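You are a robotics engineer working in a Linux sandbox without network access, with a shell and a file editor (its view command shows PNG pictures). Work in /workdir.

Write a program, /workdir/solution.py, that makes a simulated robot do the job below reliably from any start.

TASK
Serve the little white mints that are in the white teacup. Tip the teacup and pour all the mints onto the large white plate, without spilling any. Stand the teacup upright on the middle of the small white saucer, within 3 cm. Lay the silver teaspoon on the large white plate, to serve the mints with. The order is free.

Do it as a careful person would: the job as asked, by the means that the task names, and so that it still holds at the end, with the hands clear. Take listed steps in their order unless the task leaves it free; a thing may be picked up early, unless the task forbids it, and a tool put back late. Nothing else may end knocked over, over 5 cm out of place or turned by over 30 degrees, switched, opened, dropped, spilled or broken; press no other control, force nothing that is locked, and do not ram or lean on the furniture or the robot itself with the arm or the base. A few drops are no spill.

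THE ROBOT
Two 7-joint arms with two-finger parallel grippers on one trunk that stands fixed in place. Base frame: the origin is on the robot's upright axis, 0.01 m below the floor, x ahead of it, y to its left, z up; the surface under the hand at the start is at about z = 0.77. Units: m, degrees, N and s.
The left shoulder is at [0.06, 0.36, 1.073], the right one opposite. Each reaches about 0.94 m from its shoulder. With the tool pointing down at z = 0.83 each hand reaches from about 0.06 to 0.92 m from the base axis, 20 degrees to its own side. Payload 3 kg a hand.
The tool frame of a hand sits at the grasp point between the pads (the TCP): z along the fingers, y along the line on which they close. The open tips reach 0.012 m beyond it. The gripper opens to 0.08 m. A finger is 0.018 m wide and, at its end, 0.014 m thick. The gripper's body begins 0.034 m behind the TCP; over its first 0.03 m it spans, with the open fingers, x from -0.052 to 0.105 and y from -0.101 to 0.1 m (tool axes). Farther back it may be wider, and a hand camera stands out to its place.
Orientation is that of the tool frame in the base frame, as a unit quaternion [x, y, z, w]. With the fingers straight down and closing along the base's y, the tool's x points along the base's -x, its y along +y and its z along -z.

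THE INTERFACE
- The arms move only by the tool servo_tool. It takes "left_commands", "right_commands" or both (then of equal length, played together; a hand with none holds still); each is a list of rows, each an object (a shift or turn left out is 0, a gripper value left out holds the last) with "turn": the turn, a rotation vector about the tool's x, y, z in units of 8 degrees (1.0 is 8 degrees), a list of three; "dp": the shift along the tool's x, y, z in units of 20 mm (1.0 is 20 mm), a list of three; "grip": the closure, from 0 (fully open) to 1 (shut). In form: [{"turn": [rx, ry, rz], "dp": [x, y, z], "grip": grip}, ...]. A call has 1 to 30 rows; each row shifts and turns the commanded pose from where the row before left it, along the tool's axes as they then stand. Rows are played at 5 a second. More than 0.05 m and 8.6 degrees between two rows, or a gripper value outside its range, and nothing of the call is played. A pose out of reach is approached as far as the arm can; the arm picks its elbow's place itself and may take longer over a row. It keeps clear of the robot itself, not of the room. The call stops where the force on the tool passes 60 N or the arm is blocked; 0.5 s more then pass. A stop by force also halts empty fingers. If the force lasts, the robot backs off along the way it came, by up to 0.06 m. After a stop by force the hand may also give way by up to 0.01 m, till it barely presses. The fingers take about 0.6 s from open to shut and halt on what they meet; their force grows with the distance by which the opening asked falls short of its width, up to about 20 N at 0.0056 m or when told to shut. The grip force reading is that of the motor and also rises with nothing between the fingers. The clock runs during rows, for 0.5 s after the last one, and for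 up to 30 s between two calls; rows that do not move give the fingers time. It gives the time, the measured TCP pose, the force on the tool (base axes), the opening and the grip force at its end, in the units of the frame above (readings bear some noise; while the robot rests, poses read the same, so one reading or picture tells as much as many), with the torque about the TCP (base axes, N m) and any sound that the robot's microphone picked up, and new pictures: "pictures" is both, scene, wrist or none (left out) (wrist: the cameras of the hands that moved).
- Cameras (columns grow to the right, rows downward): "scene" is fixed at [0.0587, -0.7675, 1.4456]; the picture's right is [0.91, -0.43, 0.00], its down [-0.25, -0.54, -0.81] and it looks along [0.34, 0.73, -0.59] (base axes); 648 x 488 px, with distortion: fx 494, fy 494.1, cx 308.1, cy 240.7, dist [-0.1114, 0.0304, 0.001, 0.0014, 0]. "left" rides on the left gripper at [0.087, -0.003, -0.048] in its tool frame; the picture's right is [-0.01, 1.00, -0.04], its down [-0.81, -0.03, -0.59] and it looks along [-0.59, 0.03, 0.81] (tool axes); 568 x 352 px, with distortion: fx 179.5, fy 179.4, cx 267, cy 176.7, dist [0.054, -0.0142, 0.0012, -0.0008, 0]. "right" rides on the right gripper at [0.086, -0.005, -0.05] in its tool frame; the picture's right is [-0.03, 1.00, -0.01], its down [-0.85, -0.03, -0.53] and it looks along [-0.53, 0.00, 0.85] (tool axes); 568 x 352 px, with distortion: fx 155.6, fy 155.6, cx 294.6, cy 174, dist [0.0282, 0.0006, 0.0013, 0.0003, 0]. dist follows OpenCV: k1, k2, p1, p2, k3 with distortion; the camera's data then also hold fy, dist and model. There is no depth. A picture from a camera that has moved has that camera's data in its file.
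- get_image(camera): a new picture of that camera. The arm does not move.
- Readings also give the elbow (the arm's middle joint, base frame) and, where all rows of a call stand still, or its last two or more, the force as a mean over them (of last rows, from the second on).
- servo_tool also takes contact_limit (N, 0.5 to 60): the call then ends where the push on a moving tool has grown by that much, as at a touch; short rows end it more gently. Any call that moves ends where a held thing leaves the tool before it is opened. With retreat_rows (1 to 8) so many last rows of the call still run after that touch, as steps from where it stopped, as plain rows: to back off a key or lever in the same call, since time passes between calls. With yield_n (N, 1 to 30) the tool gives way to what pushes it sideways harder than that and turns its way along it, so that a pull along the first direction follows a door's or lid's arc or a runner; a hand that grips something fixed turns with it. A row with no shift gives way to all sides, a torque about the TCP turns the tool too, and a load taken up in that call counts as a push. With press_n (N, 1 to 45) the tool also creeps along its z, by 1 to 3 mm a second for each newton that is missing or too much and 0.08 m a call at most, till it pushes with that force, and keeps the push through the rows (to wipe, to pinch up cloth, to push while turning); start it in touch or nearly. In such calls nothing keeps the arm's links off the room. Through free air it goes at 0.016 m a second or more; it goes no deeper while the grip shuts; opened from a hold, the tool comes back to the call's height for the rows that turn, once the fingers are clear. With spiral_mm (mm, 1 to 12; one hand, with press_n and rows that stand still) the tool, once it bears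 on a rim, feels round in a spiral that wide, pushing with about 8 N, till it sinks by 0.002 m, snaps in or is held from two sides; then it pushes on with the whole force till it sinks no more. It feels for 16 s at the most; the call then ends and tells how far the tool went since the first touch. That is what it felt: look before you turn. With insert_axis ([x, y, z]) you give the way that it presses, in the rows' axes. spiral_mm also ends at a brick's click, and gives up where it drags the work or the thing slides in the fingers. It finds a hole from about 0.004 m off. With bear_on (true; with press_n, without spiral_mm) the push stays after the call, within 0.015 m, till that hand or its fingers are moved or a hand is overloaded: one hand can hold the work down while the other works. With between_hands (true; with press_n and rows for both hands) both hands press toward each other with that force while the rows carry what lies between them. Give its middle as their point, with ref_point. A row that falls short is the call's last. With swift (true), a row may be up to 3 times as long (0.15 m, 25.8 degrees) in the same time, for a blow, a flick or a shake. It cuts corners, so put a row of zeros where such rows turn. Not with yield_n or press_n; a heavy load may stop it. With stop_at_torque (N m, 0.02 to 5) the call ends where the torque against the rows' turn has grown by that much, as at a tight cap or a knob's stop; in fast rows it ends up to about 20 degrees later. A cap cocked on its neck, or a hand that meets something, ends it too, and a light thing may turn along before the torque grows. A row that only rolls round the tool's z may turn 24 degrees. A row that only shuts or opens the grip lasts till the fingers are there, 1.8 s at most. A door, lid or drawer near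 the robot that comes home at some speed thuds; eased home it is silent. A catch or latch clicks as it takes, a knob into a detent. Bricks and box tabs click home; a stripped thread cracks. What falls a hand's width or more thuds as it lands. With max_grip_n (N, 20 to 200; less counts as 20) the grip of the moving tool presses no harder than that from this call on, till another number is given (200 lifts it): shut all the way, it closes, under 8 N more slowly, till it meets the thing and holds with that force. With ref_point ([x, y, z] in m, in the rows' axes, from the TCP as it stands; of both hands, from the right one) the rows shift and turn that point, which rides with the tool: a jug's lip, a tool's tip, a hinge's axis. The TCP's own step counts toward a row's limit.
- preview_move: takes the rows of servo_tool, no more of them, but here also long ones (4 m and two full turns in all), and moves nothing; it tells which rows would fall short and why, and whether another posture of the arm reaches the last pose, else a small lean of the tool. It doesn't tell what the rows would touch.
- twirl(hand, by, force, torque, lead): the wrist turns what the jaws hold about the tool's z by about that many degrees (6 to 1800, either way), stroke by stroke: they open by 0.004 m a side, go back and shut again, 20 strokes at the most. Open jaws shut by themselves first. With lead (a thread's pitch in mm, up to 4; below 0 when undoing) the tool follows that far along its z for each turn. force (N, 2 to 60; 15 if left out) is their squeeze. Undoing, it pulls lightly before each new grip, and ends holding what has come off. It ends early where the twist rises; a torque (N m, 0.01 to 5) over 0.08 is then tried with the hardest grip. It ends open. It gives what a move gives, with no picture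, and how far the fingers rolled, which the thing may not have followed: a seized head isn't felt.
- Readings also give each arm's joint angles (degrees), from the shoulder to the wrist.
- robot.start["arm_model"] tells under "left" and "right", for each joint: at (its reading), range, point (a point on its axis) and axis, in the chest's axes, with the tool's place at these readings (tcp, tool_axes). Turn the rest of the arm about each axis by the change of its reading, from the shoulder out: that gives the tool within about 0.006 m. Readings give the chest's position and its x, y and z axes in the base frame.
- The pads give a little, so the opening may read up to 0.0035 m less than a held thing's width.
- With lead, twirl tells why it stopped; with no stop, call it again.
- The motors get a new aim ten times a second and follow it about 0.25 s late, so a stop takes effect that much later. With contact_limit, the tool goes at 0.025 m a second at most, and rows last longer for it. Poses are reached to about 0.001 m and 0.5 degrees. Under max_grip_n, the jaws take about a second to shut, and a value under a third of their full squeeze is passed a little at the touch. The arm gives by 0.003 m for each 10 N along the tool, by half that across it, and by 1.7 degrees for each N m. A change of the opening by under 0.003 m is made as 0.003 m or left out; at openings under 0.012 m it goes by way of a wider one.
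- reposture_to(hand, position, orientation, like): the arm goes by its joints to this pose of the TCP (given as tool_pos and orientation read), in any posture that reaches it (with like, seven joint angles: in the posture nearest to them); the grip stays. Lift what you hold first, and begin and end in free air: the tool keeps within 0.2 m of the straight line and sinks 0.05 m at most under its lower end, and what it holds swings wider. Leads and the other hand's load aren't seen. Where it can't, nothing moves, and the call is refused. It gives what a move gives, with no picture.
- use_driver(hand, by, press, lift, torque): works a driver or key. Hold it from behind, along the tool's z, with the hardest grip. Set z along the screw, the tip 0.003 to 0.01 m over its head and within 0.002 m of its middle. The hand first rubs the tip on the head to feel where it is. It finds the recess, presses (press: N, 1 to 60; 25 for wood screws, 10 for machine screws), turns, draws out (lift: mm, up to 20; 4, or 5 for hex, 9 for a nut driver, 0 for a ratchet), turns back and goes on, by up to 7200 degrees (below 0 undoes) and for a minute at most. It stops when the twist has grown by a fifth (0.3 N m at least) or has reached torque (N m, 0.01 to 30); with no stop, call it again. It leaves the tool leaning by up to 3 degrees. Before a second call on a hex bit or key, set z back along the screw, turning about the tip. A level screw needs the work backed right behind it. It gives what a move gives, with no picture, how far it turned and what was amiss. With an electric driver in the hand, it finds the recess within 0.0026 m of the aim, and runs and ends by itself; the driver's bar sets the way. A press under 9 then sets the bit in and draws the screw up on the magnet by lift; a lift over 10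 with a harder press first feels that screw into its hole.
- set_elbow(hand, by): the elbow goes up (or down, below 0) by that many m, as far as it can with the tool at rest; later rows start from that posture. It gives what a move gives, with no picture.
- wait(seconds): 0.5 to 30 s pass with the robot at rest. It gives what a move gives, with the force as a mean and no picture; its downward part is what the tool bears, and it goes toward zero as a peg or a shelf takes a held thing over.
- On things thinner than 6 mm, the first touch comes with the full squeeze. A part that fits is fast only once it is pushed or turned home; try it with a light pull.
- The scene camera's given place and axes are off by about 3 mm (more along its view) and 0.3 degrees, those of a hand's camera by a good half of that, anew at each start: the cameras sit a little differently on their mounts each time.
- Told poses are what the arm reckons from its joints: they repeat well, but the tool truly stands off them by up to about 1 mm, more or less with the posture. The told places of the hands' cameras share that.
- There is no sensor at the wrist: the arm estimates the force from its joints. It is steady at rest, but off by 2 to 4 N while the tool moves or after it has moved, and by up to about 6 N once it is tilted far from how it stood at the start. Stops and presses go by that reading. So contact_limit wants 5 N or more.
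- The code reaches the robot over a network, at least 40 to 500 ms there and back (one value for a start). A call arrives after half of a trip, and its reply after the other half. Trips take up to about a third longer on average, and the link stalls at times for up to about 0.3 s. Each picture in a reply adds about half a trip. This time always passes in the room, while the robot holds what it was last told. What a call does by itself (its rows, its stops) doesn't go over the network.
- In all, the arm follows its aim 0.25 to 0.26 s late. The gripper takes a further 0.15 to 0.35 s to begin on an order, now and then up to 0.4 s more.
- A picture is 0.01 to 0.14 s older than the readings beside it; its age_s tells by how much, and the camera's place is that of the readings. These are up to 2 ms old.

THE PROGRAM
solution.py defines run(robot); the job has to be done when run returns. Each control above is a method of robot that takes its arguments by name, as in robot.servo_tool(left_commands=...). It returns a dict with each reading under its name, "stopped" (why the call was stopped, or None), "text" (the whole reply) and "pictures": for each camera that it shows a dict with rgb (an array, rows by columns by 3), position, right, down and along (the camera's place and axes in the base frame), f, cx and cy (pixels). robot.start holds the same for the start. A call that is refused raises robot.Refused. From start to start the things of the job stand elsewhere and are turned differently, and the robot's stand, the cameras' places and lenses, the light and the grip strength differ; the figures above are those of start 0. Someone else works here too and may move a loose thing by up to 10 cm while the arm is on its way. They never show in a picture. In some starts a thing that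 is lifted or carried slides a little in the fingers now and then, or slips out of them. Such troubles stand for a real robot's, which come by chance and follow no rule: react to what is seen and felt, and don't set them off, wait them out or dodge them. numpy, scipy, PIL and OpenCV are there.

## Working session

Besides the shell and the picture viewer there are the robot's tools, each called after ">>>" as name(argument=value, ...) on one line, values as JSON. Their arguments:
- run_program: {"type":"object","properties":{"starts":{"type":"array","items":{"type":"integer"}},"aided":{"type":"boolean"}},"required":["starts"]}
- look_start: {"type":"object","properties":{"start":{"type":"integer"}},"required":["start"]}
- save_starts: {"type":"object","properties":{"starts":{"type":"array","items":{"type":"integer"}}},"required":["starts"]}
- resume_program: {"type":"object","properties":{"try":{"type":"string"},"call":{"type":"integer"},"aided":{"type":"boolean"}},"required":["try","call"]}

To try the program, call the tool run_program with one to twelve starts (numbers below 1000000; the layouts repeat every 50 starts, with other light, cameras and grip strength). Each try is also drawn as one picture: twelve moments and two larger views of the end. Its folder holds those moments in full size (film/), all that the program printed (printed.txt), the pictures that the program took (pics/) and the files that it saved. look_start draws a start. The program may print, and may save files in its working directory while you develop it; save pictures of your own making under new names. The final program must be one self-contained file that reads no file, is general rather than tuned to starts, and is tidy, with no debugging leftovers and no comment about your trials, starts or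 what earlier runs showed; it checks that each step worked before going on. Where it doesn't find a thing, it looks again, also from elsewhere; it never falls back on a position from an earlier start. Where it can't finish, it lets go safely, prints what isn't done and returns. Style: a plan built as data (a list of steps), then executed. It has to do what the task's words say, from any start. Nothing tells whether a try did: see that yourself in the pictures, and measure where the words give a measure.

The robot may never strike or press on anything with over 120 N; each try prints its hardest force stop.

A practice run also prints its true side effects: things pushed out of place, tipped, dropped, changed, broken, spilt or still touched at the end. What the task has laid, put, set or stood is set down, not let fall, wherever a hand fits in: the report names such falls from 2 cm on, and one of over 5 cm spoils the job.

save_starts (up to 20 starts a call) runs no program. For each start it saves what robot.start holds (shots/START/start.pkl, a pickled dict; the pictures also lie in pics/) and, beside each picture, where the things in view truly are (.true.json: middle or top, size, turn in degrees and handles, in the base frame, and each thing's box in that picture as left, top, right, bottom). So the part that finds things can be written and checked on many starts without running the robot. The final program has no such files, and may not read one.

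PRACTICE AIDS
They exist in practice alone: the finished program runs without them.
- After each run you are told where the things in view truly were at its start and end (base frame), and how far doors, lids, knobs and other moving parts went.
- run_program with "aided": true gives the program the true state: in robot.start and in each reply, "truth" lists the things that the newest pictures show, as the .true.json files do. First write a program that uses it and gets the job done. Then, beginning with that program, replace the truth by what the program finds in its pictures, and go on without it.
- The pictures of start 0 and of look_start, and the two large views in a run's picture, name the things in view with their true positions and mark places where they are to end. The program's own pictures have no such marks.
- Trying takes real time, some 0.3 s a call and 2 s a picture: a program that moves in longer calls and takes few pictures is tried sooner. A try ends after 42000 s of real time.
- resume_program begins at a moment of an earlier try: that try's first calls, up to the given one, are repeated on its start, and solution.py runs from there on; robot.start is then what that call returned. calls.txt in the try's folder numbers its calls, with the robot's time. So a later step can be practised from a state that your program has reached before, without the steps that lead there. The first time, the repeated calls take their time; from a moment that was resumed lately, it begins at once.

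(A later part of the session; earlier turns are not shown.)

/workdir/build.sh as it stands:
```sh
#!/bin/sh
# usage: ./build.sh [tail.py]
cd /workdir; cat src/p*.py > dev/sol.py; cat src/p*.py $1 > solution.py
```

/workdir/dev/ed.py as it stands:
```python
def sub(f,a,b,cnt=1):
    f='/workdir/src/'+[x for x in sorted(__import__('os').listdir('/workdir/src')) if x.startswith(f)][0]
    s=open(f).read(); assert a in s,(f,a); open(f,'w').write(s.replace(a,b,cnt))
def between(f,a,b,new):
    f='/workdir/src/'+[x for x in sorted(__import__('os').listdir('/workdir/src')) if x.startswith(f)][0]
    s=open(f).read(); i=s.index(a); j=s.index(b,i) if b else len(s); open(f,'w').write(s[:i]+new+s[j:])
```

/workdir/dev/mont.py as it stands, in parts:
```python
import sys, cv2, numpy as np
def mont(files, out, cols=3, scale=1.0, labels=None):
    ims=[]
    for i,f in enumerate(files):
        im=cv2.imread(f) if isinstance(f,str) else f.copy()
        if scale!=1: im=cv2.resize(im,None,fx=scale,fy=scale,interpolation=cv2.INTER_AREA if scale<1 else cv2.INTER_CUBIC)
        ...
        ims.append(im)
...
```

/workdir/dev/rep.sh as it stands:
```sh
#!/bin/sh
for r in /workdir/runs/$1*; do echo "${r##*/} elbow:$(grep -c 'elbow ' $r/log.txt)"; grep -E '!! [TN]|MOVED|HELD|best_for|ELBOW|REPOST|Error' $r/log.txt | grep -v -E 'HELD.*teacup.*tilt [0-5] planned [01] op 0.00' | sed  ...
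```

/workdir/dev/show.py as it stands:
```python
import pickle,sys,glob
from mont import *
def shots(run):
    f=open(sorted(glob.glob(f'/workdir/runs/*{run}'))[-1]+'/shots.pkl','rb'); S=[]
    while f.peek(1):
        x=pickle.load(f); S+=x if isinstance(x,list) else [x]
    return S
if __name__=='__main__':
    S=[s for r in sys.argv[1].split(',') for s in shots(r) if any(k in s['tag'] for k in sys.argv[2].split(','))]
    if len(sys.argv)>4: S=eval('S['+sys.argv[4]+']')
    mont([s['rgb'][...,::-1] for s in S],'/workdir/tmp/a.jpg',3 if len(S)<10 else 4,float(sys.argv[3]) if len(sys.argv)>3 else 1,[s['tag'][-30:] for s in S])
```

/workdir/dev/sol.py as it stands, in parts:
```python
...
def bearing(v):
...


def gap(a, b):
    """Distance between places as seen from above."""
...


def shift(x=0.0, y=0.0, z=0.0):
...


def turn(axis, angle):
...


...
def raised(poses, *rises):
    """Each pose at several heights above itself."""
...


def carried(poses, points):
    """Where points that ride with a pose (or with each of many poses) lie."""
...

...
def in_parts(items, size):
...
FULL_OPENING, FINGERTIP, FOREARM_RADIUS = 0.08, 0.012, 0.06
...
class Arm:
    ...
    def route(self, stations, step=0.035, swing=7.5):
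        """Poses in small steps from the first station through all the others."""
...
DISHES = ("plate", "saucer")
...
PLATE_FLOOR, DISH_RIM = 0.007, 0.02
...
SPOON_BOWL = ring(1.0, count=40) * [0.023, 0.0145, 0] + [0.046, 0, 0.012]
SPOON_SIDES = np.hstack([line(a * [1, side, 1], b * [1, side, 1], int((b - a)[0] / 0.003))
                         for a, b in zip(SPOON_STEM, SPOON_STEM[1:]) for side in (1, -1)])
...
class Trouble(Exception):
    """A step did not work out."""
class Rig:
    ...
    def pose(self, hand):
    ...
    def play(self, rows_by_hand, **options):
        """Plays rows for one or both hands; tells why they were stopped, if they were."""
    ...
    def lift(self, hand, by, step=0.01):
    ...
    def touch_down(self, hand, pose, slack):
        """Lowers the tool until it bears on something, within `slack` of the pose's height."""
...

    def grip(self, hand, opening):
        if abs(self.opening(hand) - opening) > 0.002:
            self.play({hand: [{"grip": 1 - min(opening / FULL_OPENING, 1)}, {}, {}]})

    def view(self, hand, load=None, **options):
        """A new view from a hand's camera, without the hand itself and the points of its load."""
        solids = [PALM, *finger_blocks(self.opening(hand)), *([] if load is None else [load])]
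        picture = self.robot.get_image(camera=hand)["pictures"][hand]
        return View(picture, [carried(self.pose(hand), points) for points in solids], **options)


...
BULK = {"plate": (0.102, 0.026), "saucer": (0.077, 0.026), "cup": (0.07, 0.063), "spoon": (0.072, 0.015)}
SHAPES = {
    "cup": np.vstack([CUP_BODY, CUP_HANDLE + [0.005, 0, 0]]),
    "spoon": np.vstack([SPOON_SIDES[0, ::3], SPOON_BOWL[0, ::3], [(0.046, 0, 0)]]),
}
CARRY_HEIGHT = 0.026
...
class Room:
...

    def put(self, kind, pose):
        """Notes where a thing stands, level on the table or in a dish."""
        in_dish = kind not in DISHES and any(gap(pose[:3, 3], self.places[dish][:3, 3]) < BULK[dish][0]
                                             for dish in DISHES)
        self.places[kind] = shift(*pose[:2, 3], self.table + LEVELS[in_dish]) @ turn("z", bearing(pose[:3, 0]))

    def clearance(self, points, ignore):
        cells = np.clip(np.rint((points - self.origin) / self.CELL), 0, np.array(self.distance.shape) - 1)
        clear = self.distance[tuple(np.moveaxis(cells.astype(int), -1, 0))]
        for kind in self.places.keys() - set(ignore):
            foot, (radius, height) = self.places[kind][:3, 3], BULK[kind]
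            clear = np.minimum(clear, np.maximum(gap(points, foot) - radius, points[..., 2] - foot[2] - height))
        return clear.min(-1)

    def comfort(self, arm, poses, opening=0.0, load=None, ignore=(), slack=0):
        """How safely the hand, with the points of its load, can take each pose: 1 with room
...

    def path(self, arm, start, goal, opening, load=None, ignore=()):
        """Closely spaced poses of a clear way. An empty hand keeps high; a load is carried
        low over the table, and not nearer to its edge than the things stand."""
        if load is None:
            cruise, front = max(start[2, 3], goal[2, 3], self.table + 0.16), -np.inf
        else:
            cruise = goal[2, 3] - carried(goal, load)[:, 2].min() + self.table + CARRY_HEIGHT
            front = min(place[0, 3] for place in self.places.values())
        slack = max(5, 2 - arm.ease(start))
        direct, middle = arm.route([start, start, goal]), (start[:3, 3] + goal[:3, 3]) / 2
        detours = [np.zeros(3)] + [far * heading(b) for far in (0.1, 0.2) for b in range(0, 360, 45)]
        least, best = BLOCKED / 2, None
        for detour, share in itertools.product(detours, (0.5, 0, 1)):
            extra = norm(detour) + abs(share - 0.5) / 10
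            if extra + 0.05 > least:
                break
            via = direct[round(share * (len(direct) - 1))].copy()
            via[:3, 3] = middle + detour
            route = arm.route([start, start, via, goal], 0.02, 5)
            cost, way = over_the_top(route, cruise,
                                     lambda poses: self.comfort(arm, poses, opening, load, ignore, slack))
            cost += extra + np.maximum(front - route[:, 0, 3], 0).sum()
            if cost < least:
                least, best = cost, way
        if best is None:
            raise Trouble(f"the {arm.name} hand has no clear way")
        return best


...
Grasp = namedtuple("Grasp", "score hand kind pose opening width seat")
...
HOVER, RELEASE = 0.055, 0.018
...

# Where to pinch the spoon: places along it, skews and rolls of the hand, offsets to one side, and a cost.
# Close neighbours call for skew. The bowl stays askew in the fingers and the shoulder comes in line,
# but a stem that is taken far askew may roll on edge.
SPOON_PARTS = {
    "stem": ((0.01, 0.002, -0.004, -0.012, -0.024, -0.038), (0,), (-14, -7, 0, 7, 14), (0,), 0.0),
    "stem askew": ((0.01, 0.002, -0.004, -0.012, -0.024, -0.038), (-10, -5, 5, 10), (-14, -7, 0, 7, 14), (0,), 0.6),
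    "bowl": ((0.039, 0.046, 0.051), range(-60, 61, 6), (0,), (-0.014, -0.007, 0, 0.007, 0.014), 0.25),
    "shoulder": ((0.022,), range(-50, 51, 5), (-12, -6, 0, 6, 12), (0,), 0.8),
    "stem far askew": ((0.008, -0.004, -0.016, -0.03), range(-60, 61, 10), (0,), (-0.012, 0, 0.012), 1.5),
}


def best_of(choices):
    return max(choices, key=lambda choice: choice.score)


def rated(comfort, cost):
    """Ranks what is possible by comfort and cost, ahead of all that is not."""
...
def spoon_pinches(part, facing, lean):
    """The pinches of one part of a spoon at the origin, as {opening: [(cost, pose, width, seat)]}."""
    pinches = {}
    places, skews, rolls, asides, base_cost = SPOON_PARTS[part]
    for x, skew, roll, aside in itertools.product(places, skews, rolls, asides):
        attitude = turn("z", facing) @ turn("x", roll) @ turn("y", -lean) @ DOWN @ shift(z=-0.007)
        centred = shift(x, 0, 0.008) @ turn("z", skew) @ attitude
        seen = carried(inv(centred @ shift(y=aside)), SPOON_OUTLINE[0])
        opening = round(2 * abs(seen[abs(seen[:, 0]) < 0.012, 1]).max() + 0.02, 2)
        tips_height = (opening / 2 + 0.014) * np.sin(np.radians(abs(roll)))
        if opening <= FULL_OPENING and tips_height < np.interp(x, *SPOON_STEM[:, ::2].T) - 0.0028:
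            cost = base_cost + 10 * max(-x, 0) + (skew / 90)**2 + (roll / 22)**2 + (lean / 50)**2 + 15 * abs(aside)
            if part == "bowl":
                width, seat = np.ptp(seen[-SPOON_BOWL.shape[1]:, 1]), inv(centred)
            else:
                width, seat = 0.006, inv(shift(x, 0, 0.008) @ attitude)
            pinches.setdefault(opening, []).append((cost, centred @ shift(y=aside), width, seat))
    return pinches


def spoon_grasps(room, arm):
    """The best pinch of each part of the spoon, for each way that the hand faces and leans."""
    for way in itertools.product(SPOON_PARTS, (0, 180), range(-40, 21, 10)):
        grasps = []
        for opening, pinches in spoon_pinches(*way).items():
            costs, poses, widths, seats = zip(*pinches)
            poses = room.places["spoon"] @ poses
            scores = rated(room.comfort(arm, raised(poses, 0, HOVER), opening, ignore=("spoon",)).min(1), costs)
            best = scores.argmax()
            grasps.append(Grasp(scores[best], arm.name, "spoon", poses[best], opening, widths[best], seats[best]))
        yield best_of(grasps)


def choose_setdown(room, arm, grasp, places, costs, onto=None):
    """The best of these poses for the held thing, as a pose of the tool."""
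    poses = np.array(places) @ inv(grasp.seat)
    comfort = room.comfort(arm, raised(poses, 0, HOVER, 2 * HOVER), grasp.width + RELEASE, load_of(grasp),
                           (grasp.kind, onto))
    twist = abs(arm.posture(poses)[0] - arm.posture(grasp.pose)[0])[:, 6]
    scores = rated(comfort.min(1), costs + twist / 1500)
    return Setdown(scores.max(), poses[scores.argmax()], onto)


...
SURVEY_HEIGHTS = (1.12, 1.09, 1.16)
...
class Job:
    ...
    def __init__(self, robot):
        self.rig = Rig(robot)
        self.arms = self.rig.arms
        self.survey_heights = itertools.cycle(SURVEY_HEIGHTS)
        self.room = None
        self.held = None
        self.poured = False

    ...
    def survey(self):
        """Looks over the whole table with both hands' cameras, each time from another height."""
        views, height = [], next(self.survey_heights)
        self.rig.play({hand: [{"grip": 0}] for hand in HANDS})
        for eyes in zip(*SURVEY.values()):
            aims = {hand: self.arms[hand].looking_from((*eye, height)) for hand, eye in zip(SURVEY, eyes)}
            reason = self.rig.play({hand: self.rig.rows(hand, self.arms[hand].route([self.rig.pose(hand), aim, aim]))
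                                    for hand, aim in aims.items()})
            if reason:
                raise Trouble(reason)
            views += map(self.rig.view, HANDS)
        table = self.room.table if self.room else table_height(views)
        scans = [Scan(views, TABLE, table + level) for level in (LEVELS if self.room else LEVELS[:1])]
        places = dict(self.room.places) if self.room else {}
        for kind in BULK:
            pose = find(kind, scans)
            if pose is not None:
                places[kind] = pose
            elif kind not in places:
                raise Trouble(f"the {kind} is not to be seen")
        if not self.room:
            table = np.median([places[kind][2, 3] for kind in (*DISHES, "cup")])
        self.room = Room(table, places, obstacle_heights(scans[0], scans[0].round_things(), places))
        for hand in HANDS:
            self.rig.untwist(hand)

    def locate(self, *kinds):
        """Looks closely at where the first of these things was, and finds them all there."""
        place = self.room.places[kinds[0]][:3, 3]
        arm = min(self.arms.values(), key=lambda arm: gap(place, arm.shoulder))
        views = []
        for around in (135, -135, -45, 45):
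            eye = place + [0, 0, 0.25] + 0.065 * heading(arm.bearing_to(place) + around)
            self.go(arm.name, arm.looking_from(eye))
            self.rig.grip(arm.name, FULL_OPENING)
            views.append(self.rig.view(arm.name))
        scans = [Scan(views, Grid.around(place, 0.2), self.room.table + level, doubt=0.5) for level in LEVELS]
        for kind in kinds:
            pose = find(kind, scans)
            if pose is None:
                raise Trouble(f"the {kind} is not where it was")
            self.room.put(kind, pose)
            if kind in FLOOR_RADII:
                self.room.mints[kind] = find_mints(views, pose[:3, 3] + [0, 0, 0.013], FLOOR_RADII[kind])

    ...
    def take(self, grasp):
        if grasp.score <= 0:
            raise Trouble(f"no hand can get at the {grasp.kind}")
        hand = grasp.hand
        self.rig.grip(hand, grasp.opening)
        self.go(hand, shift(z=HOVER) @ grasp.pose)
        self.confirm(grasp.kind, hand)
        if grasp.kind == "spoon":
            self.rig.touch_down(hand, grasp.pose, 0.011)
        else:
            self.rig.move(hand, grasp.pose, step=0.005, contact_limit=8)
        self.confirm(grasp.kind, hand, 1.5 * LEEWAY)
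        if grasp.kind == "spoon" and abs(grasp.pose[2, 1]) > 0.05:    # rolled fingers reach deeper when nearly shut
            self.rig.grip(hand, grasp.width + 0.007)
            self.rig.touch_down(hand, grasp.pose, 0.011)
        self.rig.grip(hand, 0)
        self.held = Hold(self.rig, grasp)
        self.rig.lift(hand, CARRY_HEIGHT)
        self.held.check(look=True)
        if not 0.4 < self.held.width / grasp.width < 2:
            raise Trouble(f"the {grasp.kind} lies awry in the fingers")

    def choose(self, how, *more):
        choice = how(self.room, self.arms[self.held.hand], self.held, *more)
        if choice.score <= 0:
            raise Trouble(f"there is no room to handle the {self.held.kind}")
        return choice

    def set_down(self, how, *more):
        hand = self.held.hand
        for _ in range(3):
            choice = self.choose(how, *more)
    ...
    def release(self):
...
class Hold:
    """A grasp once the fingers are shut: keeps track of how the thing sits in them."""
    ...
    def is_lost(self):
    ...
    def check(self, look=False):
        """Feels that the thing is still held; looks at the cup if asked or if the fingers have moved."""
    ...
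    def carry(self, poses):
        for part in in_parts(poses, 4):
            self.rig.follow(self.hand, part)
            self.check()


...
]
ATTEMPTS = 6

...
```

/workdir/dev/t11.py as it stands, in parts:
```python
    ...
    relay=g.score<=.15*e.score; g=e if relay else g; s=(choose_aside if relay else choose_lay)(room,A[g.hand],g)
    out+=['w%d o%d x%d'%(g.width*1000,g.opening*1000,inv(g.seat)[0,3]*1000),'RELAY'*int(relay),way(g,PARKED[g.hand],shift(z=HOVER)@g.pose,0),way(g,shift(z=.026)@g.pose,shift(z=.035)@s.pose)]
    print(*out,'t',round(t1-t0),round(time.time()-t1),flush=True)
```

View /workdir/tmp/a.jpg

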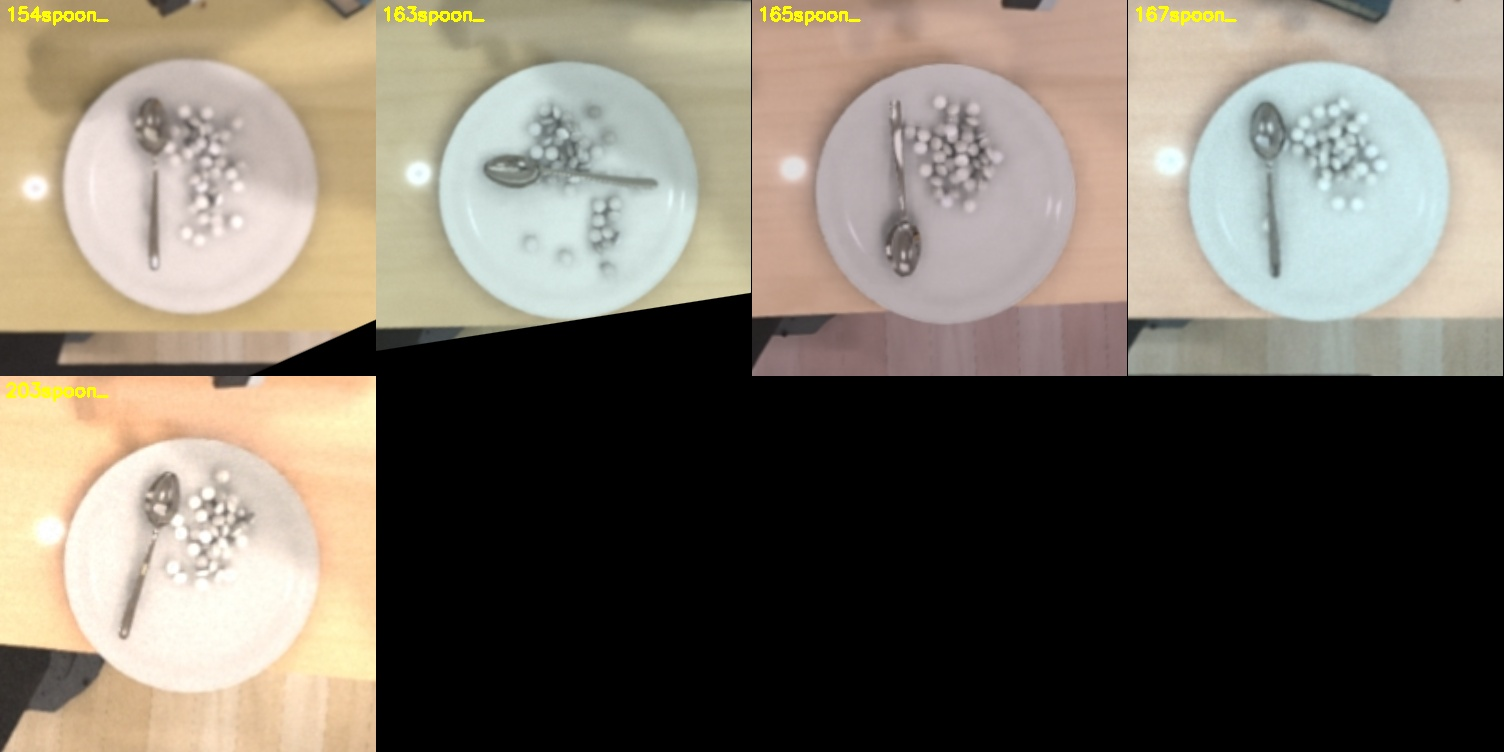

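```bash
cd /workdir/dev && python - <<'EOF'
from ed import *
between('p7','# Where to pinch the spoon','def best_of','''# Where to pinch the spoon: places along it, skews and rolls of the hand, offsets to one side, and a cost.
# Close neighbours call for skew. The stem comes in line as the fingers shut; the bowl stays askew and is
# apt to spring out, so it is the last resort.
STEM_PLACES = (0.018, 0.011, 0.004, -0.004, -0.014, -0.026, -0.038)
SPOON_PARTS = {
    "stem": (STEM_PLACES, range(-48, 49, 6), (-12, -6, 0, 6, 12), (0,), 0.0),
    "stem off centre": (STEM_PLACES[1:], range(-56, 57, 8), (0,), (-0.012, 0.012), 0.4),
    "bowl": ((0.039, 0.046, 0.051), range(-60, 61, 10), (0,), (-0.012, 0, 0.012), 3.0),
}


''')
sub('p7','cost = base_cost + 10 * max(-x, 0) + (skew / 90)**2 + (roll / 22)**2 + (lean / 50)**2 + 15 * abs(aside)',
 'cost = base_cost + 12 * abs(x - 0.015) + (skew / 60)**2 + (roll / 18)**2 + (lean / 50)**2')
between('p7','def spoon_grasps','def choose_setdown','''def spoon_grasps(room, arm):
    """The best pinch of each part of the spoon, for each way that the hand faces and leans."""
    ignore = ("spoon", *room.dishes_under(room.places["spoon"]))
    for way in itertools.product(SPOON_PARTS, (0, 180), range(-40, 21, 10)):
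        grasps = []
        for opening, pinches in spoon_pinches(*way).items():
            costs, poses, widths, seats = zip(*pinches)
            poses = room.places["spoon"] @ poses
            jammed = room.clearance(carried(poses @ seats, SHAPES["spoon"])[:, :, None], ignore) < 0.004
            scores = rated(room.comfort(arm, raised(poses, 0, HOVER), opening, ignore=ignore).min(1),
                           costs + 6 * jammed.mean(1))
            best = scores.argmax()
            grasps.append(Grasp(scores[best], arm.name, "spoon", poses[best], opening, widths[best], seats[best]))
        yield best_of(grasps)


''')
between('p6','    def put(self','    def clearance','''    def dishes_under(self, pose):
        return [dish for dish in DISHES if gap(pose[:3, 3], self.places[dish][:3, 3]) < BULK[dish][0]]

    def put(self, kind, pose):
        """Notes where a thing stands, level on the table or in a dish."""
        level = PLATE_FLOOR if kind not in DISHES and self.dishes_under(pose) else 0
        self.places[kind] = shift(*pose[:2, 3], self.table + level) @ turn("z", bearing(pose[:3, 0]))

''')
sub('p6','''a load is carried
        low over the table, and not nearer to its edge than the things stand."""''','''a load is carried low,
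        round other things rather than over them, and not nearer to the table's edge than they stand."""''')
sub('p6','''            cost += extra + np.maximum(front - route[:, 0, 3], 0).sum()
''','''            cost += extra + (0 if load is None else self.risk_below(route, load, ignore))
''')
sub('p6','''            cruise, front = max(start[2, 3], goal[2, 3], self.table + 0.16), -np.inf
''','''            cruise = max(start[2, 3], goal[2, 3], self.table + 0.16)
''')
sub('p6','''            front = min(place[0, 3] for place in self.places.values())
''','')
sub('p6','''    def path(self''','''    def risk_below(self, route, load, ignore):
        """The cost of the stretches where a load that slipped would land on other things or off the table."""
        front = min(place[0, 3] for place in self.places.values())
        beneath = carried(route, load) * [1, 1, 0] + [0, 0, self.table + 0.03]
        return 0.05 * (self.clearance(beneath, ignore) <= 0).sum() + np.maximum(front - route[:, 0, 3], 0).sum()

    def path(self''')
between('p5','    def grip(self','    def view(','''    def grip(self, hand, opening, by_way_of=()):
        if abs(self.opening(hand) - opening) > 0.002:
            self.play({hand: [{"grip": 1 - min(width / FULL_OPENING, 1)} for width in (*by_way_of, *[opening] * 3)]})

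''')
between('p8','''        if grasp.kind == "spoon" and abs(grasp.pose[2, 1])''','    def choose(self','''        if grasp.kind == "spoon":
            self.pinch_spoon(grasp)
        else:
            self.rig.grip(hand, 0)
        self.held = Hold(self.rig, grasp)
        if self.held.is_lost() or self.held.width > 2 * grasp.width:
            self.release()
            raise Trouble(f"the fingers got no good hold on the {grasp.kind}")
        self.rig.lift(hand, CARRY_HEIGHT)
        self.held.check(look=True)

    def pinch_spoon(self, grasp):
        """Shuts the fingers slowly, which turns the spoon in line but may roll it on edge.
        So they ease off to let it lie flat, reach down to the table again and shut once more."""
        hand = grasp.hand
        self.rig.grip(hand, 0, by_way_of=np.arange(grasp.opening, 0.012, -0.0031))
        for _ in range(3):
            self.rig.grip(hand, max(self.rig.opening(hand) + 0.006, 0.0135))
            self.rig.touch_down(hand, grasp.pose, 0.014)
            self.rig.grip(hand, 0)
            if self.rig.opening(hand) > grasp.width / 2:
                break

''')
sub('p8','self.rig.touch_down(hand, grasp.pose, 0.011)','self.rig.touch_down(hand, grasp.pose, 0.014)')
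sub('p8','for part in in_parts(poses, 4):','for part in in_parts(poses, 4 if self.kind == "cup" else 30):')
sub('p8','ATTEMPTS = 6','ATTEMPTS = 10')
sub('p8','''        self.survey_heights = itertools.cycle(SURVEY_HEIGHTS)
''','''        self.surveys = 0
''')
sub('p8','''        views, height = [], next(self.survey_heights)
''','''        views, height = [], SURVEY_HEIGHTS[self.surveys % len(SURVEY_HEIGHTS)]
        self.surveys += 1
''')
sub('p8','''"""Looks closely at where the first of these things was, and finds them all there."""''','''"""Looks closely at where the first of these things was, from other sides after each survey,
        and finds them all there."""''')
sub('p8','for around in (135, -135, -45, 45):','for around in np.array([135, -135, -45, 45]) + 35 * (self.surveys - 1):')
EOF
cd .. && ./build.sh dev/tail_e.py && cd dev && sed -i "s/out+=\['w%d o%d x%d'%(g.width\*1000,g.opening\*1000,inv(g.seat)\[0,3\]\*1000)/out+=['w%d o%d x%d'%(g.width*1000,g.opening*1000,inv(g.seat)[0,3]*1000),Rotation.from_matrix((inv(room.places['spoon'])@g.pose@DOWN)[:3,:3]).as_euler('ZXY',True).round()/" t11.py && (python t11.py 0 1 2 3 4 5 6 7 8 9 > ../tmp/a.txt 2>&1 & python t11.py 10 11 12 13 14 15 16 17 18 19 > ../tmp/b.txt 2>&1; wait); cat ../tmp/a.txt ../tmp/b.txt | sed -E 's/ +/ /g'
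```

```text
0 r 0.31/1.00 (70, 270, 0.12) fall 37 [33 up52 c0.9] [51 up52 c0.7] | SPOON l 0.73/0.79 w6 o60 x16 [-156. 0. 10.] [56 up335 c1.0] [40 up52 c0.3] t 6 10
1 r 0.36/1.00 (70, 270, 0.12) fall 37 [31 up52 c0.9] [53 up52 c0.7] | SPOON l 0.79/0.92 w6 o30 x11 [-168. 0. -0.] [55 up349 c1.0] [52 up91 c0.6] t 6 9
2 r 0.30/1.00 (70, 225, 0.08) fall 36 [39 up52 c1.0] [33 up52 c0.7] | SPOON l 0.27/0.51 w6 o30 x-17 [-162. 0. 30.] [61 up342 c1.0] [54 up143 c0.8] t 5 9
3 r 0.84/1.00 (60, 270, 0.08) fall 36 [21 up51 c0.8] [24 up52 c0.7] | SPOON l 0.20/0.24 w6 o30 x-4 [ 12. -12. -0.] [61 up352 c0.9] [51 up130 c0.7] t 3 10
4 r 0.83/1.00 (90, 270, 0.08) fall 36 [26 up52 c0.8] [44 up52 c0.7] | SPOON l 0.58/0.67 w6 o30 x-15 [-174. 0. 10.] [58 up339 c1.0] [24 up45 c0.9] t 6 10
5 r 0.49/1.00 (100, 315, 0.12) fall 35 [28 up52 c0.8] [32 up52 c0.7] | SPOON l 0.88/0.96 w6 o40 x18 [180. 0. -0.] [54 up339 c1.0] [26 up52 c0.9] t 8 9
6 l 0.10/1.00 (190, 315, 0.08) fall 36 [23 up52 c0.8] [16 up52 c0.7] | SPOON l 0.53/0.62 w6 o40 x8 [156. 0. 20.] [57 up342 c1.0] [24 up52 c0.9] t 5 9
7 r 1.00/1.00 (90, 0, 0) fall 35 [25 up51 c0.8] [40 up52 c0.7] | SPOON l 0.87/0.96 w6 o40 x18 [-0. 0. -0.] [61 up350 c1.0] [40 up78 c0.9] t 6 10
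8 r 0.28/1.00 (70, 270, 0.08) fall 36 [30 up52 c0.8] [48 up52 c0.7] | SPOON l 0.27/0.32 w6 o40 x-27 [156. 6. 10.] [56 up337 c0.9] [52 up91 c0.3] t 6 11
9 r 0.57/1.00 (70, 270, 0.04) fall 36 [28 up52 c0.8] [44 up52 c0.7] | SPOON l 0.04/0.18 w6 o40 x12 [-168. -12. -10.] [57 up346 c1.0] [60 up117 c0.7] t 5 10
10 r 0.18/1.00 (50, 270, 0.12) fall 37 [31 up51 c0.9] [53 up52 c0.7] | SPOON l 0.50/0.56 w6 o60 x20 [-156. -6. -20.] [57 up347 c1.0] [60 up130 c0.8] t 7 11
11 r 0.67/1.00 (120, 315, 0.08) fall 36 [35 up52 c0.8] [46 up52 c0.7] | SPOON l 0.00/0.38 w6 o60 x19 [-18. 0. 10.] RELAY [59 up347 c1.0] [36 up104 c0.4] t 6 9
12 r 0.69/1.00 (70, 315, 0.12) fall 36 [37 up51 c0.8] [48 up52 c0.7] | SPOON l 0.61/0.84 w6 o40 x15 [-168. 0. 20.] [55 up344 c1.0] [50 up65 c0.9] t 9 10
13 r 0.65/1.00 (100, 0, 0) fall 35 [24 up52 c0.8] [40 up52 c0.7] | SPOON l 0.09/0.15 w6 o40 x5 [-150. -6. -10.] [57 up342 c0.3] [56 up130 c0.3] t 7 8
14 r 0.43/1.00 (110, 0, 0) fall 35 [32 up52 c0.8] [48 up52 c0.7] | SPOON l 0.00/0.23 w6 o70 x9 [-42. 0. -10.] RELAY [58 up348 c0.8] [37 up104 c0.6] t 6 10
15 r 0.24/1.00 (80, 270, 0.04) fall 36 [31 up51 c0.8] [48 up52 c0.6] | SPOON l 0.40/0.82 w6 o30 x5 [-18. -6. 10.] [53 up348 c1.0] [54 up91 c0.9] t 7 10
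16 l 0.19/1.00 (160, 0, 0.04) fall 35 [28 up52 c0.3] [33 up49 c0.7] | SPOON l 0.81/0.91 w6 o50 x18 [-162. 0. -0.] [53 up343 c1.0] [54 up91 c0.6] t 6 10
17 r 0.73/1.00 (80, 270, 0.08) fall 36 [30 up52 c0.8] [42 up52 c0.7] | SPOON l 0.30/0.58 w6 o40 x-39 [150. 0. 10.] [56 up338 c1.0] [58 up91 c0.6] t 6 12
18 r 0.95/1.00 (120, 0, 0) fall 35 [24 up52 c0.8] [32 up52 c0.7] | SPOON l 0.21/0.26 w6 o50 x-4 [42. 0. -0.] [52 up336 c1.0] [46 up104 c0.8] t 6 9
19 r 0.97/1.00 (140, 0, 0) fall 35 [14 up52 c0.8] [24 up52 c0.7] | SPOON l 0.49/0.55 w6 o60 x18 [-156. 0. -0.] [57 up343 c1.0] [48 up104 c0.7] t 7 9
```

```bash
cd /workdir/dev && python - <<'EOF'
from ed import *
sub('p6','''    "spoon": np.vstack([SPOON_SIDES[0, ::3], SPOON_BOWL[0, ::3], [(0.046, 0, 0)]]),
''','''    "spoon": np.vstack([SPOON_SIDES[0, ::3], SPOON_BOWL[0, ::3], [(0.046, 0, 0)],
                        [(-0.066, sway, 0.003) for sway in (-0.012, 0.012)]]),
''')
EOF
cd .. && ./build.sh dev/tail_e.py
```

```text
(no output)
```

>>> run_program(starts=[169,164,200,158,168,159], aided=true)

```text
start 169: the program ran to its end; ended at 575 s after 256 calls; force stops 0; side effects: none; picture: runs/033_start169/film.png
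truly, at the start (base frame, m): teacup middle [0.619, -0.244, 0.793], turned -37.0 degrees; side plate middle [0.409, -0.082, 0.772], turned -146.0 degrees; saucer top [0.407, 0.276, 0.768], turned 6.0 degrees; teaspoon middle [0.77, 0.201, 0.769], turned 87.0 degrees; mug middle [0.655, 0.268, 0.809], turned -134.0 degrees; tumbler middle [0.602, 0.153, 0.808], turned 93.0 degrees; tea timer middle [0.687, 0.052, 0.82], turned 78.0 degrees; mug middle [0.622, 0.497, 0.809], turned 156.0 degrees; milk jug middle [0.76, 0.457, 0.812], turned -156.0 degrees; sugar bowl lid middle [0.859, 0.171, 0.838], turned 89.0 degrees; poetry book middle [0.685, -0.464, 0.794], turned 65.0 degrees; saucer middle [0.407, 0.276, 0.772], turned 6.0 degrees; travel book middle [0.685, -0.464, 0.774], turned 78.0 degrees; sugar bowl middle [0.859, 0.171, 0.794], turned 89.0 degrees
truly, at the end (base frame, m): teacup middle [0.415, 0.281, 0.799], turned 47.0 degrees; side plate middle [0.409, -0.082, 0.772], turned -146.0 degrees; teaspoon middle [0.403, -0.064, 0.775], turned 30.0 degrees; water jug middle [0.56, 0.694, 0.867], turned 144.0 degrees; mug middle [0.622, 0.497, 0.809], turned 156.0 degrees
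truly, parts that move: kettle lid turns from 0 (shut) to 82 (open) degrees: -0 at the start, -0 to -0 on the way, -0 at the end

start 164: the program ran to its end; ended at 758 s after 277 calls; force stops 0; side effects: none; picture: runs/033_start164/film.png
truly, at the start (base frame, m): teacup middle [0.715, 0.014, 0.788], turned 47.0 degrees; side plate middle [0.468, -0.41, 0.767], turned -5.0 degrees; saucer top [0.378, 0.274, 0.763], turned -139.0 degrees; teaspoon middle [0.734, 0.293, 0.764], turned -85.0 degrees; tumbler middle [0.644, 0.269, 0.803], turned 103.0 degrees; tea timer middle [0.786, 0.174, 0.818], turned 97.0 degrees; poetry book middle [0.727, -0.338, 0.789], turned 112.0 degrees; travel book middle [0.727, -0.338, 0.769], turned 125.0 degrees; saucer middle [0.378, 0.274, 0.767], turned -139.0 degrees; sugar bowl lid middle [0.851, 0.304, 0.833], turned 81.0 degrees
truly, at the end (base frame, m): teacup middle [0.382, 0.288, 0.794], turned 72.0 degrees; side plate middle [0.468, -0.41, 0.767], turned -5.0 degrees; saucer top [0.378, 0.274, 0.763], turned -139.0 degrees; teaspoon middle [0.482, -0.385, 0.771], turned 150.0 degrees; water jug middle [0.584, 0.751, 0.862], turned 144.0 degrees; mug middle [0.596, 0.545, 0.805], turned 129.0 degrees

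start 200: the program ran to its end; ended at 458 s after 197 calls; force stops 0; side effects: none; picture: runs/033_start200/film.png
truly, at the start (base frame, m): teacup middle [0.466, 0.086, 0.801], turned -167.0 degrees; side plate middle [0.346, -0.34, 0.78], turned 55.0 degrees; saucer top [0.396, 0.289, 0.776], turned 59.0 degrees; teaspoon middle [0.715, 0.135, 0.777], turned 102.0 degrees; poetry book middle [0.612, -0.419, 0.802], turned 78.0 degrees; tumbler middle [0.587, 0.172, 0.816], turned 42.0 degrees; mug middle [0.704, 0.288, 0.817], turned -148.0 degrees; travel book middle [0.612, -0.419, 0.782], turned 91.0 degrees; sugar bowl lid middle [0.854, 0.143, 0.846], turned 77.0 degrees; teapot lid middle [0.919, 0.283, 0.899], turned 100.0 degrees; tea timer middle [0.72, -0.018, 0.828], turned 85.0 degrees; mug middle [0.575, 0.39, 0.817], turned -156.0 degrees; sugar bowl middle [0.854, 0.143, 0.802], turned 77.0 degrees; milk jug middle [0.775, 0.404, 0.82], turned -141.0 degrees; teapot middle [0.92, 0.28, 0.829], turned 100.0 degrees
truly, at the end (base frame, m): teacup middle [0.391, 0.279, 0.807], turned -128.0 degrees; side plate middle [0.346, -0.34, 0.78], turned 55.0 degrees; saucer top [0.396, 0.289, 0.776], turned 59.0 degrees; teaspoon middle [0.354, -0.312, 0.784], turned -16.0 degrees; mug middle [0.575, 0.39, 0.817], turned -156.0 degrees; napkin middle [0.601, -0.751, 0.771], its own corners [[0.706, -0.849, 0.77], [0.706, -0.843, 0.771], [0.698, -0.845, 0.772], [0.695, -0.848, 0.774]], 26% lying open
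truly, parts that move: kettle lid turns from 0 (shut) to 82 (open) degrees: -0 at the start, -0 to -0 on the way, -0 at the end

start 158: the program ran to its end; ended at 584 s after 210 calls; force stops 0; side effects: none; picture: runs/033_start158/film.png
truly, at the start (base frame, m): teacup middle [0.6, 0.03, 0.799], turned 96.0 degrees; side plate middle [0.396, -0.357, 0.778], turned 22.0 degrees; saucer top [0.439, 0.293, 0.774], turned -124.0 degrees; teaspoon middle [0.796, 0.21, 0.775], turned 79.0 degrees; tumbler middle [0.621, 0.21, 0.814], turned 138.0 degrees; saucer middle [0.439, 0.293, 0.778], turned -124.0 degrees; tea timer middle [0.765, 0.077, 0.828], turned 95.0 degrees; poetry book middle [0.714, -0.44, 0.799], turned 124.0 degrees; travel book middle [0.714, -0.44, 0.78], turned 137.0 degrees; mug middle [0.779, 0.351, 0.815], turned -165.0 degrees
truly, at the end (base frame, m): teacup middle [0.455, 0.286, 0.805], turned -40.0 degrees; side plate middle [0.396, -0.357, 0.778], turned 22.0 degrees; teaspoon middle [0.408, -0.317, 0.785], turned -6.0 degrees; water jug middle [0.643, 0.787, 0.873], turned 88.0 degrees
truly, parts that move: kettle lid turns from 0 (shut) to 82 (open) degrees: -0 at the start, -0 to -0 on the way, -0 at the end

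start 168: the program ran to its end; ended at 915 s after 364 calls; force stops 0; side effects: none; picture: runs/033_start168/film.png
truly, at the start (base frame, m): teacup middle [0.646, 0.056, 0.8], turned -169.0 degrees; side plate middle [0.408, -0.225, 0.779], turned -142.0 degrees; saucer top [0.439, 0.2, 0.775], turned 150.0 degrees; teaspoon middle [0.703, 0.215, 0.776], turned -101.0 degrees; saucer middle [0.439, 0.2, 0.779], turned 150.0 degrees; tumbler middle [0.606, 0.257, 0.815], turned 109.0 degrees; mug middle [0.623, 0.368, 0.817], turned -147.0 degrees; tea timer middle [0.75, 0.085, 0.827], turned 106.0 degrees; sugar bowl lid middle [0.801, 0.195, 0.845], turned 72.0 degrees; mug middle [0.611, 0.539, 0.817], turned 144.0 degrees; sugar bowl middle [0.801, 0.195, 0.802], turned 72.0 degrees
truly, at the end (base frame, m): teacup middle [0.434, 0.189, 0.806], turned -130.0 degrees; side plate middle [0.408, -0.225, 0.779], turned -142.0 degrees; teaspoon middle [0.385, -0.215, 0.782], turned -121.0 degrees; water jug middle [0.595, 0.708, 0.874], turned 91.0 degrees; mug middle [0.611, 0.539, 0.817], turned 144.0 degrees

start 159: the program ran to its end; ended at 447 s after 190 calls; force stops 0; side effects: none; picture: runs/033_start159/film.png
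truly, at the start (base frame, m): teacup middle [0.595, -0.097, 0.791], turned 126.0 degrees; side plate middle [0.378, -0.453, 0.77], turned -163.0 degrees; saucer top [0.418, 0.127, 0.766], turned -33.0 degrees; teaspoon middle [0.785, 0.215, 0.767], turned 77.0 degrees; tumbler middle [0.685, 0.169, 0.806], turned 53.0 degrees; poetry book middle [0.642, -0.489, 0.792], turned 97.0 degrees; saucer middle [0.418, 0.127, 0.77], turned -33.0 degrees; tea timer middle [0.749, 0.003, 0.821], turned 108.0 degrees; travel book middle [0.642, -0.489, 0.772], turned 110.0 degrees; mug middle [0.702, 0.296, 0.808], turned -153.0 degrees
truly, at the end (base frame, m): teacup middle [0.41, 0.119, 0.797], turned -153.0 degrees; side plate middle [0.376, -0.452, 0.77], turned -164.0 degrees; saucer top [0.418, 0.127, 0.766], turned -33.0 degrees; teaspoon middle [0.382, -0.422, 0.774], turned 161.0 degrees; napkin middle [0.573, -0.722, 0.762], its own corners [[0.67, -0.828, 0.761], [0.67, -0.822, 0.762], [0.663, -0.823, 0.763], [0.659, -0.826, 0.764]], 26% lying open
truly, parts that move: kettle lid turns from 0 (shut) to 82 (open) degrees: -0 at the start, -0 to -0 on the way, -0 at the end; spray bottle trigger turns from 0 (shut) to 20 (open) degrees: -0 at the start, -0 to -0 on the way, -0 at the end
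```

```bash
cd /workdir && dev/rep.sh 033
```

```text
033_start158 elbow:4
 # best_for right cup 0.33 1.0 w 0.005 o 0.032 x 0.019 ypr [155. 5. -40.]
 MOVED 172.1 teacup [0.6 0.03 0.799] 96.0 -> [0.598 0.034 0.799] 100.0 1
 # best_for left spoon 0.17 0.23 w 0.006 o 0.04 x -0.006 ypr [-30. 0. -20.]
 MOVED 476.1 teaspoon [0.796 0.21 0.775] 79.0 -> [0.791 0.212 0.779] 57.0 92
 MOVED 478.5 teaspoon [0.791 0.212 0.779] 57.0 -> [0.789 0.213 0.776] 69.0 32
 MOVED 481.9 teaspoon [0.789 0.213 0.776] 69.0 -> [0.792 0.214 0.778] 58.0 94
 MOVED 483.5 teaspoon [0.792 0.214 0.778] 58.0 -> [0.791 0.214 0.776] 72.0 25
 MOVED 487.2 teaspoon [0.791 0.214 0.776] 72.0 -> [0.792 0.214 0.778] 58.0 93
 MOVED 488.9 teaspoon [0.792 0.214 0.778] 58.0 -> [0.791 0.215 0.776] 72.0 25
 MOVED 492.9 teaspoon [0.791 0.215 0.776] 72.0 -> [0.793 0.215 0.779] 58.0 93
 HELD 494.4 teaspoon [4. 2. 4.] tilt 93 planned 0 op 0.002
 HELD 518.0 teaspoon [ 0. -2. 1.] tilt 31 planned 0 op 0.0201
033_start159 elbow:2
 # best_for right cup 0.49 1.0 w 0.005 o 0.032 x -0.039 ypr [-70. 5. -40.]
 HELD 130.8 teacup [-1. -2. -5.] tilt 14 planned 15 op 0.0046
 HELD 143.9 teacup [-3. -1. -2.] tilt 102 planned 100 op 0.0046
 HELD 211.5 teacup [ 6. 1. -1.] tilt 4 planned 0 op 0.0223
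 MOVED 214.1 teacup [0.401 0.115 0.798] -152.0 -> [0.41 0.119 0.797] -153.0 0
 # best_for left spoon 0.03 0.18 w 0.006 o 0.04 x 0.012 ypr [-168. -12. -10.]
 MOVED 359.2 teaspoon [0.785 0.215 0.767] 77.0 -> [0.791 0.214 0.77] 80.0 80
 MOVED 360.8 teaspoon [0.791 0.214 0.77] 80.0 -> [0.784 0.215 0.767] 79.0 13
 MOVED 364.0 teaspoon [0.784 0.215 0.767] 79.0 -> [0.789 0.214 0.768] 84.0 20
 HELD 365.1 teaspoon [ 1. -0. -3.] tilt 21 planned 0 op 0.0038
 HELD 390.0 teaspoon [-6. 9. -6.] tilt 5 planned 0 op 0.0214
033_start164 elbow:5
 # best_for right cup 0.38 1.0 w 0.005 o 0.032 x -0.041 ypr [ 90. -5. -40.]
!! the cup has slipped in the fingers
 HELD 234.5 teacup [-6. -1. -3.] tilt 0 planned 0 op 0.023
 # best_for right cup 1.0 1.0 w 0.005 o 0.032 x 0.03 ypr [135. 5. 0.]
 # best_for left spoon 0.03 0.28 w 0.006 o 0.08 x -0.002 ypr [48. 6. 20.]
 MOVED 564.5 teaspoon [0.734 0.293 0.764] -85.0 -> [0.743 0.288 0.767] -138.0 86
 MOVED 566.7 teaspoon [0.743 0.288 0.767] -138.0 -> [0.743 0.284 0.764] -141.0 5
 MOVED 570.0 teaspoon [0.743 0.284 0.764] -141.0 -> [0.742 0.284 0.764] -127.0 6
 HELD 571.4 teaspoon [ 8. 0. -7.] tilt 7 planned 0 op 0.0045
 HELD 588.7 teaspoon [ 5. 1. -9.] tilt 0 planned 0 op 0.0224
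 # best_for right spoon 0.71 0.96 w 0.006 o 0.04 x 0.017 ypr [ -0. 0. -10.]
 HELD 702.5 teaspoon [ 3. -0. 1.] tilt 1 planned 0 op 0.0051
 HELD 717.2 teaspoon [ 1. 4. -3.] tilt 14 planned 0 op 0.023
033_start168 elbow:2
 # best_for right cup 0.92 1.0 w 0.005 o 0.032 x -0.03 ypr [-130. 5. -40.]
 # best_for right cup 0.66 0.91 w 0.005 o 0.032 x -0.025 ypr [-140. 5. -40.]
 # best_for left spoon 0.09 0.1 w 0.006 o 0.07 x -0.025 ypr [40. 0. 10.]
 MOVED 614.0 teaspoon [0.703 0.215 0.776] -101.0 -> [0.709 0.207 0.779] -70.0 88
 MOVED 616.0 teaspoon [0.709 0.207 0.779] -70.0 -> [0.703 0.205 0.776] -78.0 13
 MOVED 619.2 teaspoon [0.703 0.205 0.776] -78.0 -> [0.71 0.207 0.779] -70.0 88
 MOVED 621.0 teaspoon [0.71 0.207 0.779] -70.0 -> [0.703 0.205 0.776] -79.0 13
 MOVED 624.1 teaspoon [0.703 0.205 0.776] -79.0 -> [0.71 0.207 0.779] -70.0 87
 MOVED 626.3 teaspoon [0.71 0.207 0.779] -70.0 -> [0.702 0.205 0.776] -81.0 5
 MOVED 629.2 teaspoon [0.702 0.205 0.776] -81.0 -> [0.71 0.207 0.782] -70.0 87
 HELD 630.5 teaspoon [ 5. -3. 6.] tilt 87 planned 0 op 0.002
 HELD 634.5 teaspoon [-19. 25. -38.] tilt 13 planned 0 op 0.0
!! stopped in row 7 left hand: the held thing left the tool; the commanded pose is now the measured one
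 # best_for left spoon 0.34 0.45 w 0.006 o 0.08 x 0.017 ypr [ 48. 6. -10.]
 MOVED 832.4 teaspoon [0.667 0.164 0.776] -73.0 -> [0.658 0.15 0.778] -27.0 33
 HELD 839.2 teaspoon [ 5. -1. -0.] tilt 24 planned 0 op 0.0044
 HELD 854.7 teaspoon [ 2. -3. -7.] tilt 5 planned 0 op 0.0224
033_start169 elbow:2
 # best_for right cup 0.9 1.0 w 0.005 o 0.032 x 0.002 ypr [180. 5. -40.]
 MOVED 112.8 teacup [0.619 -0.244 0.793] -37.0 -> [0.617 -0.24 0.794] -44.0 2
 HELD 117.9 teacup [-2. 1. 1.] tilt 3 planned 2 op 0.0044
 HELD 160.5 teacup [-4. 1. -2.] tilt 125 planned 130 op 0.0042
 HELD 164.4 teacup [-3. 1. 1.] tilt 127 planned 130 op 0.0042
 HELD 183.2 teacup [-5. 2. -1.] tilt 7 planned 0 op 0.004
!! the cup has slipped in the fingers
 HELD 191.1 teacup [1. 1. 4.] tilt 6 planned 10 op 0.004
 HELD 206.9 teacup [ 1. -2. -0.] tilt 0 planned 0 op 0.022
 # best_for left cup 1.0 1.0 w 0.005 o 0.032 x -0.036 ypr [115. -5. -40.]
 # best_for left spoon 0.39 0.4 w 0.006 o 0.06 x 0.018 ypr [-156. 0. -0.]
 MOVED 489.9 teaspoon [0.77 0.201 0.769] 87.0 -> [0.774 0.206 0.769] 110.0 10
 HELD 495.3 teaspoon [ 3. -0. 2.] tilt 10 planned 0 op 0.0051
 HELD 515.1 teaspoon [ 3. -2. -2.] tilt 4 planned 0 op 0.0229
033_start200 elbow:2
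 # best_for right cup 0.27 1.0 w 0.005 o 0.032 x -0.036 ypr [-115. 5. -40.]
 # best_for left spoon 0.61 0.79 w 0.006 o 0.06 x 0.017 ypr [-156. 0. 10.]
 MOVED 378.5 teaspoon [0.715 0.135 0.777] 102.0 -> [0.719 0.142 0.777] 125.0 7
 HELD 384.1 teaspoon [ 2. -1. 2.] tilt 6 planned 0 op 0.0045
 HELD 405.3 teaspoon [ 1. -4. -2.] tilt 18 planned 0 op 0.0224
```

```bash
cd /workdir; grep -E "find_mints|choose_pour'" runs/033_start168/log.txt | tr -d '\n'; cd dev; python show.py 033_start168 cup_is_empty 0.9 '0:6'
```

```text
   # find_mints 11   # choose ('choose_pour', 0.92, (100, 225, 0.04))   # find_mints 1   # find_mints 0   # choose ('choose_pour', 0.92, (100, 225, 0.04))   # find_mints 0   # find_mints 0   # find_mints 24   # find_mints 21   # find_mints 28
```

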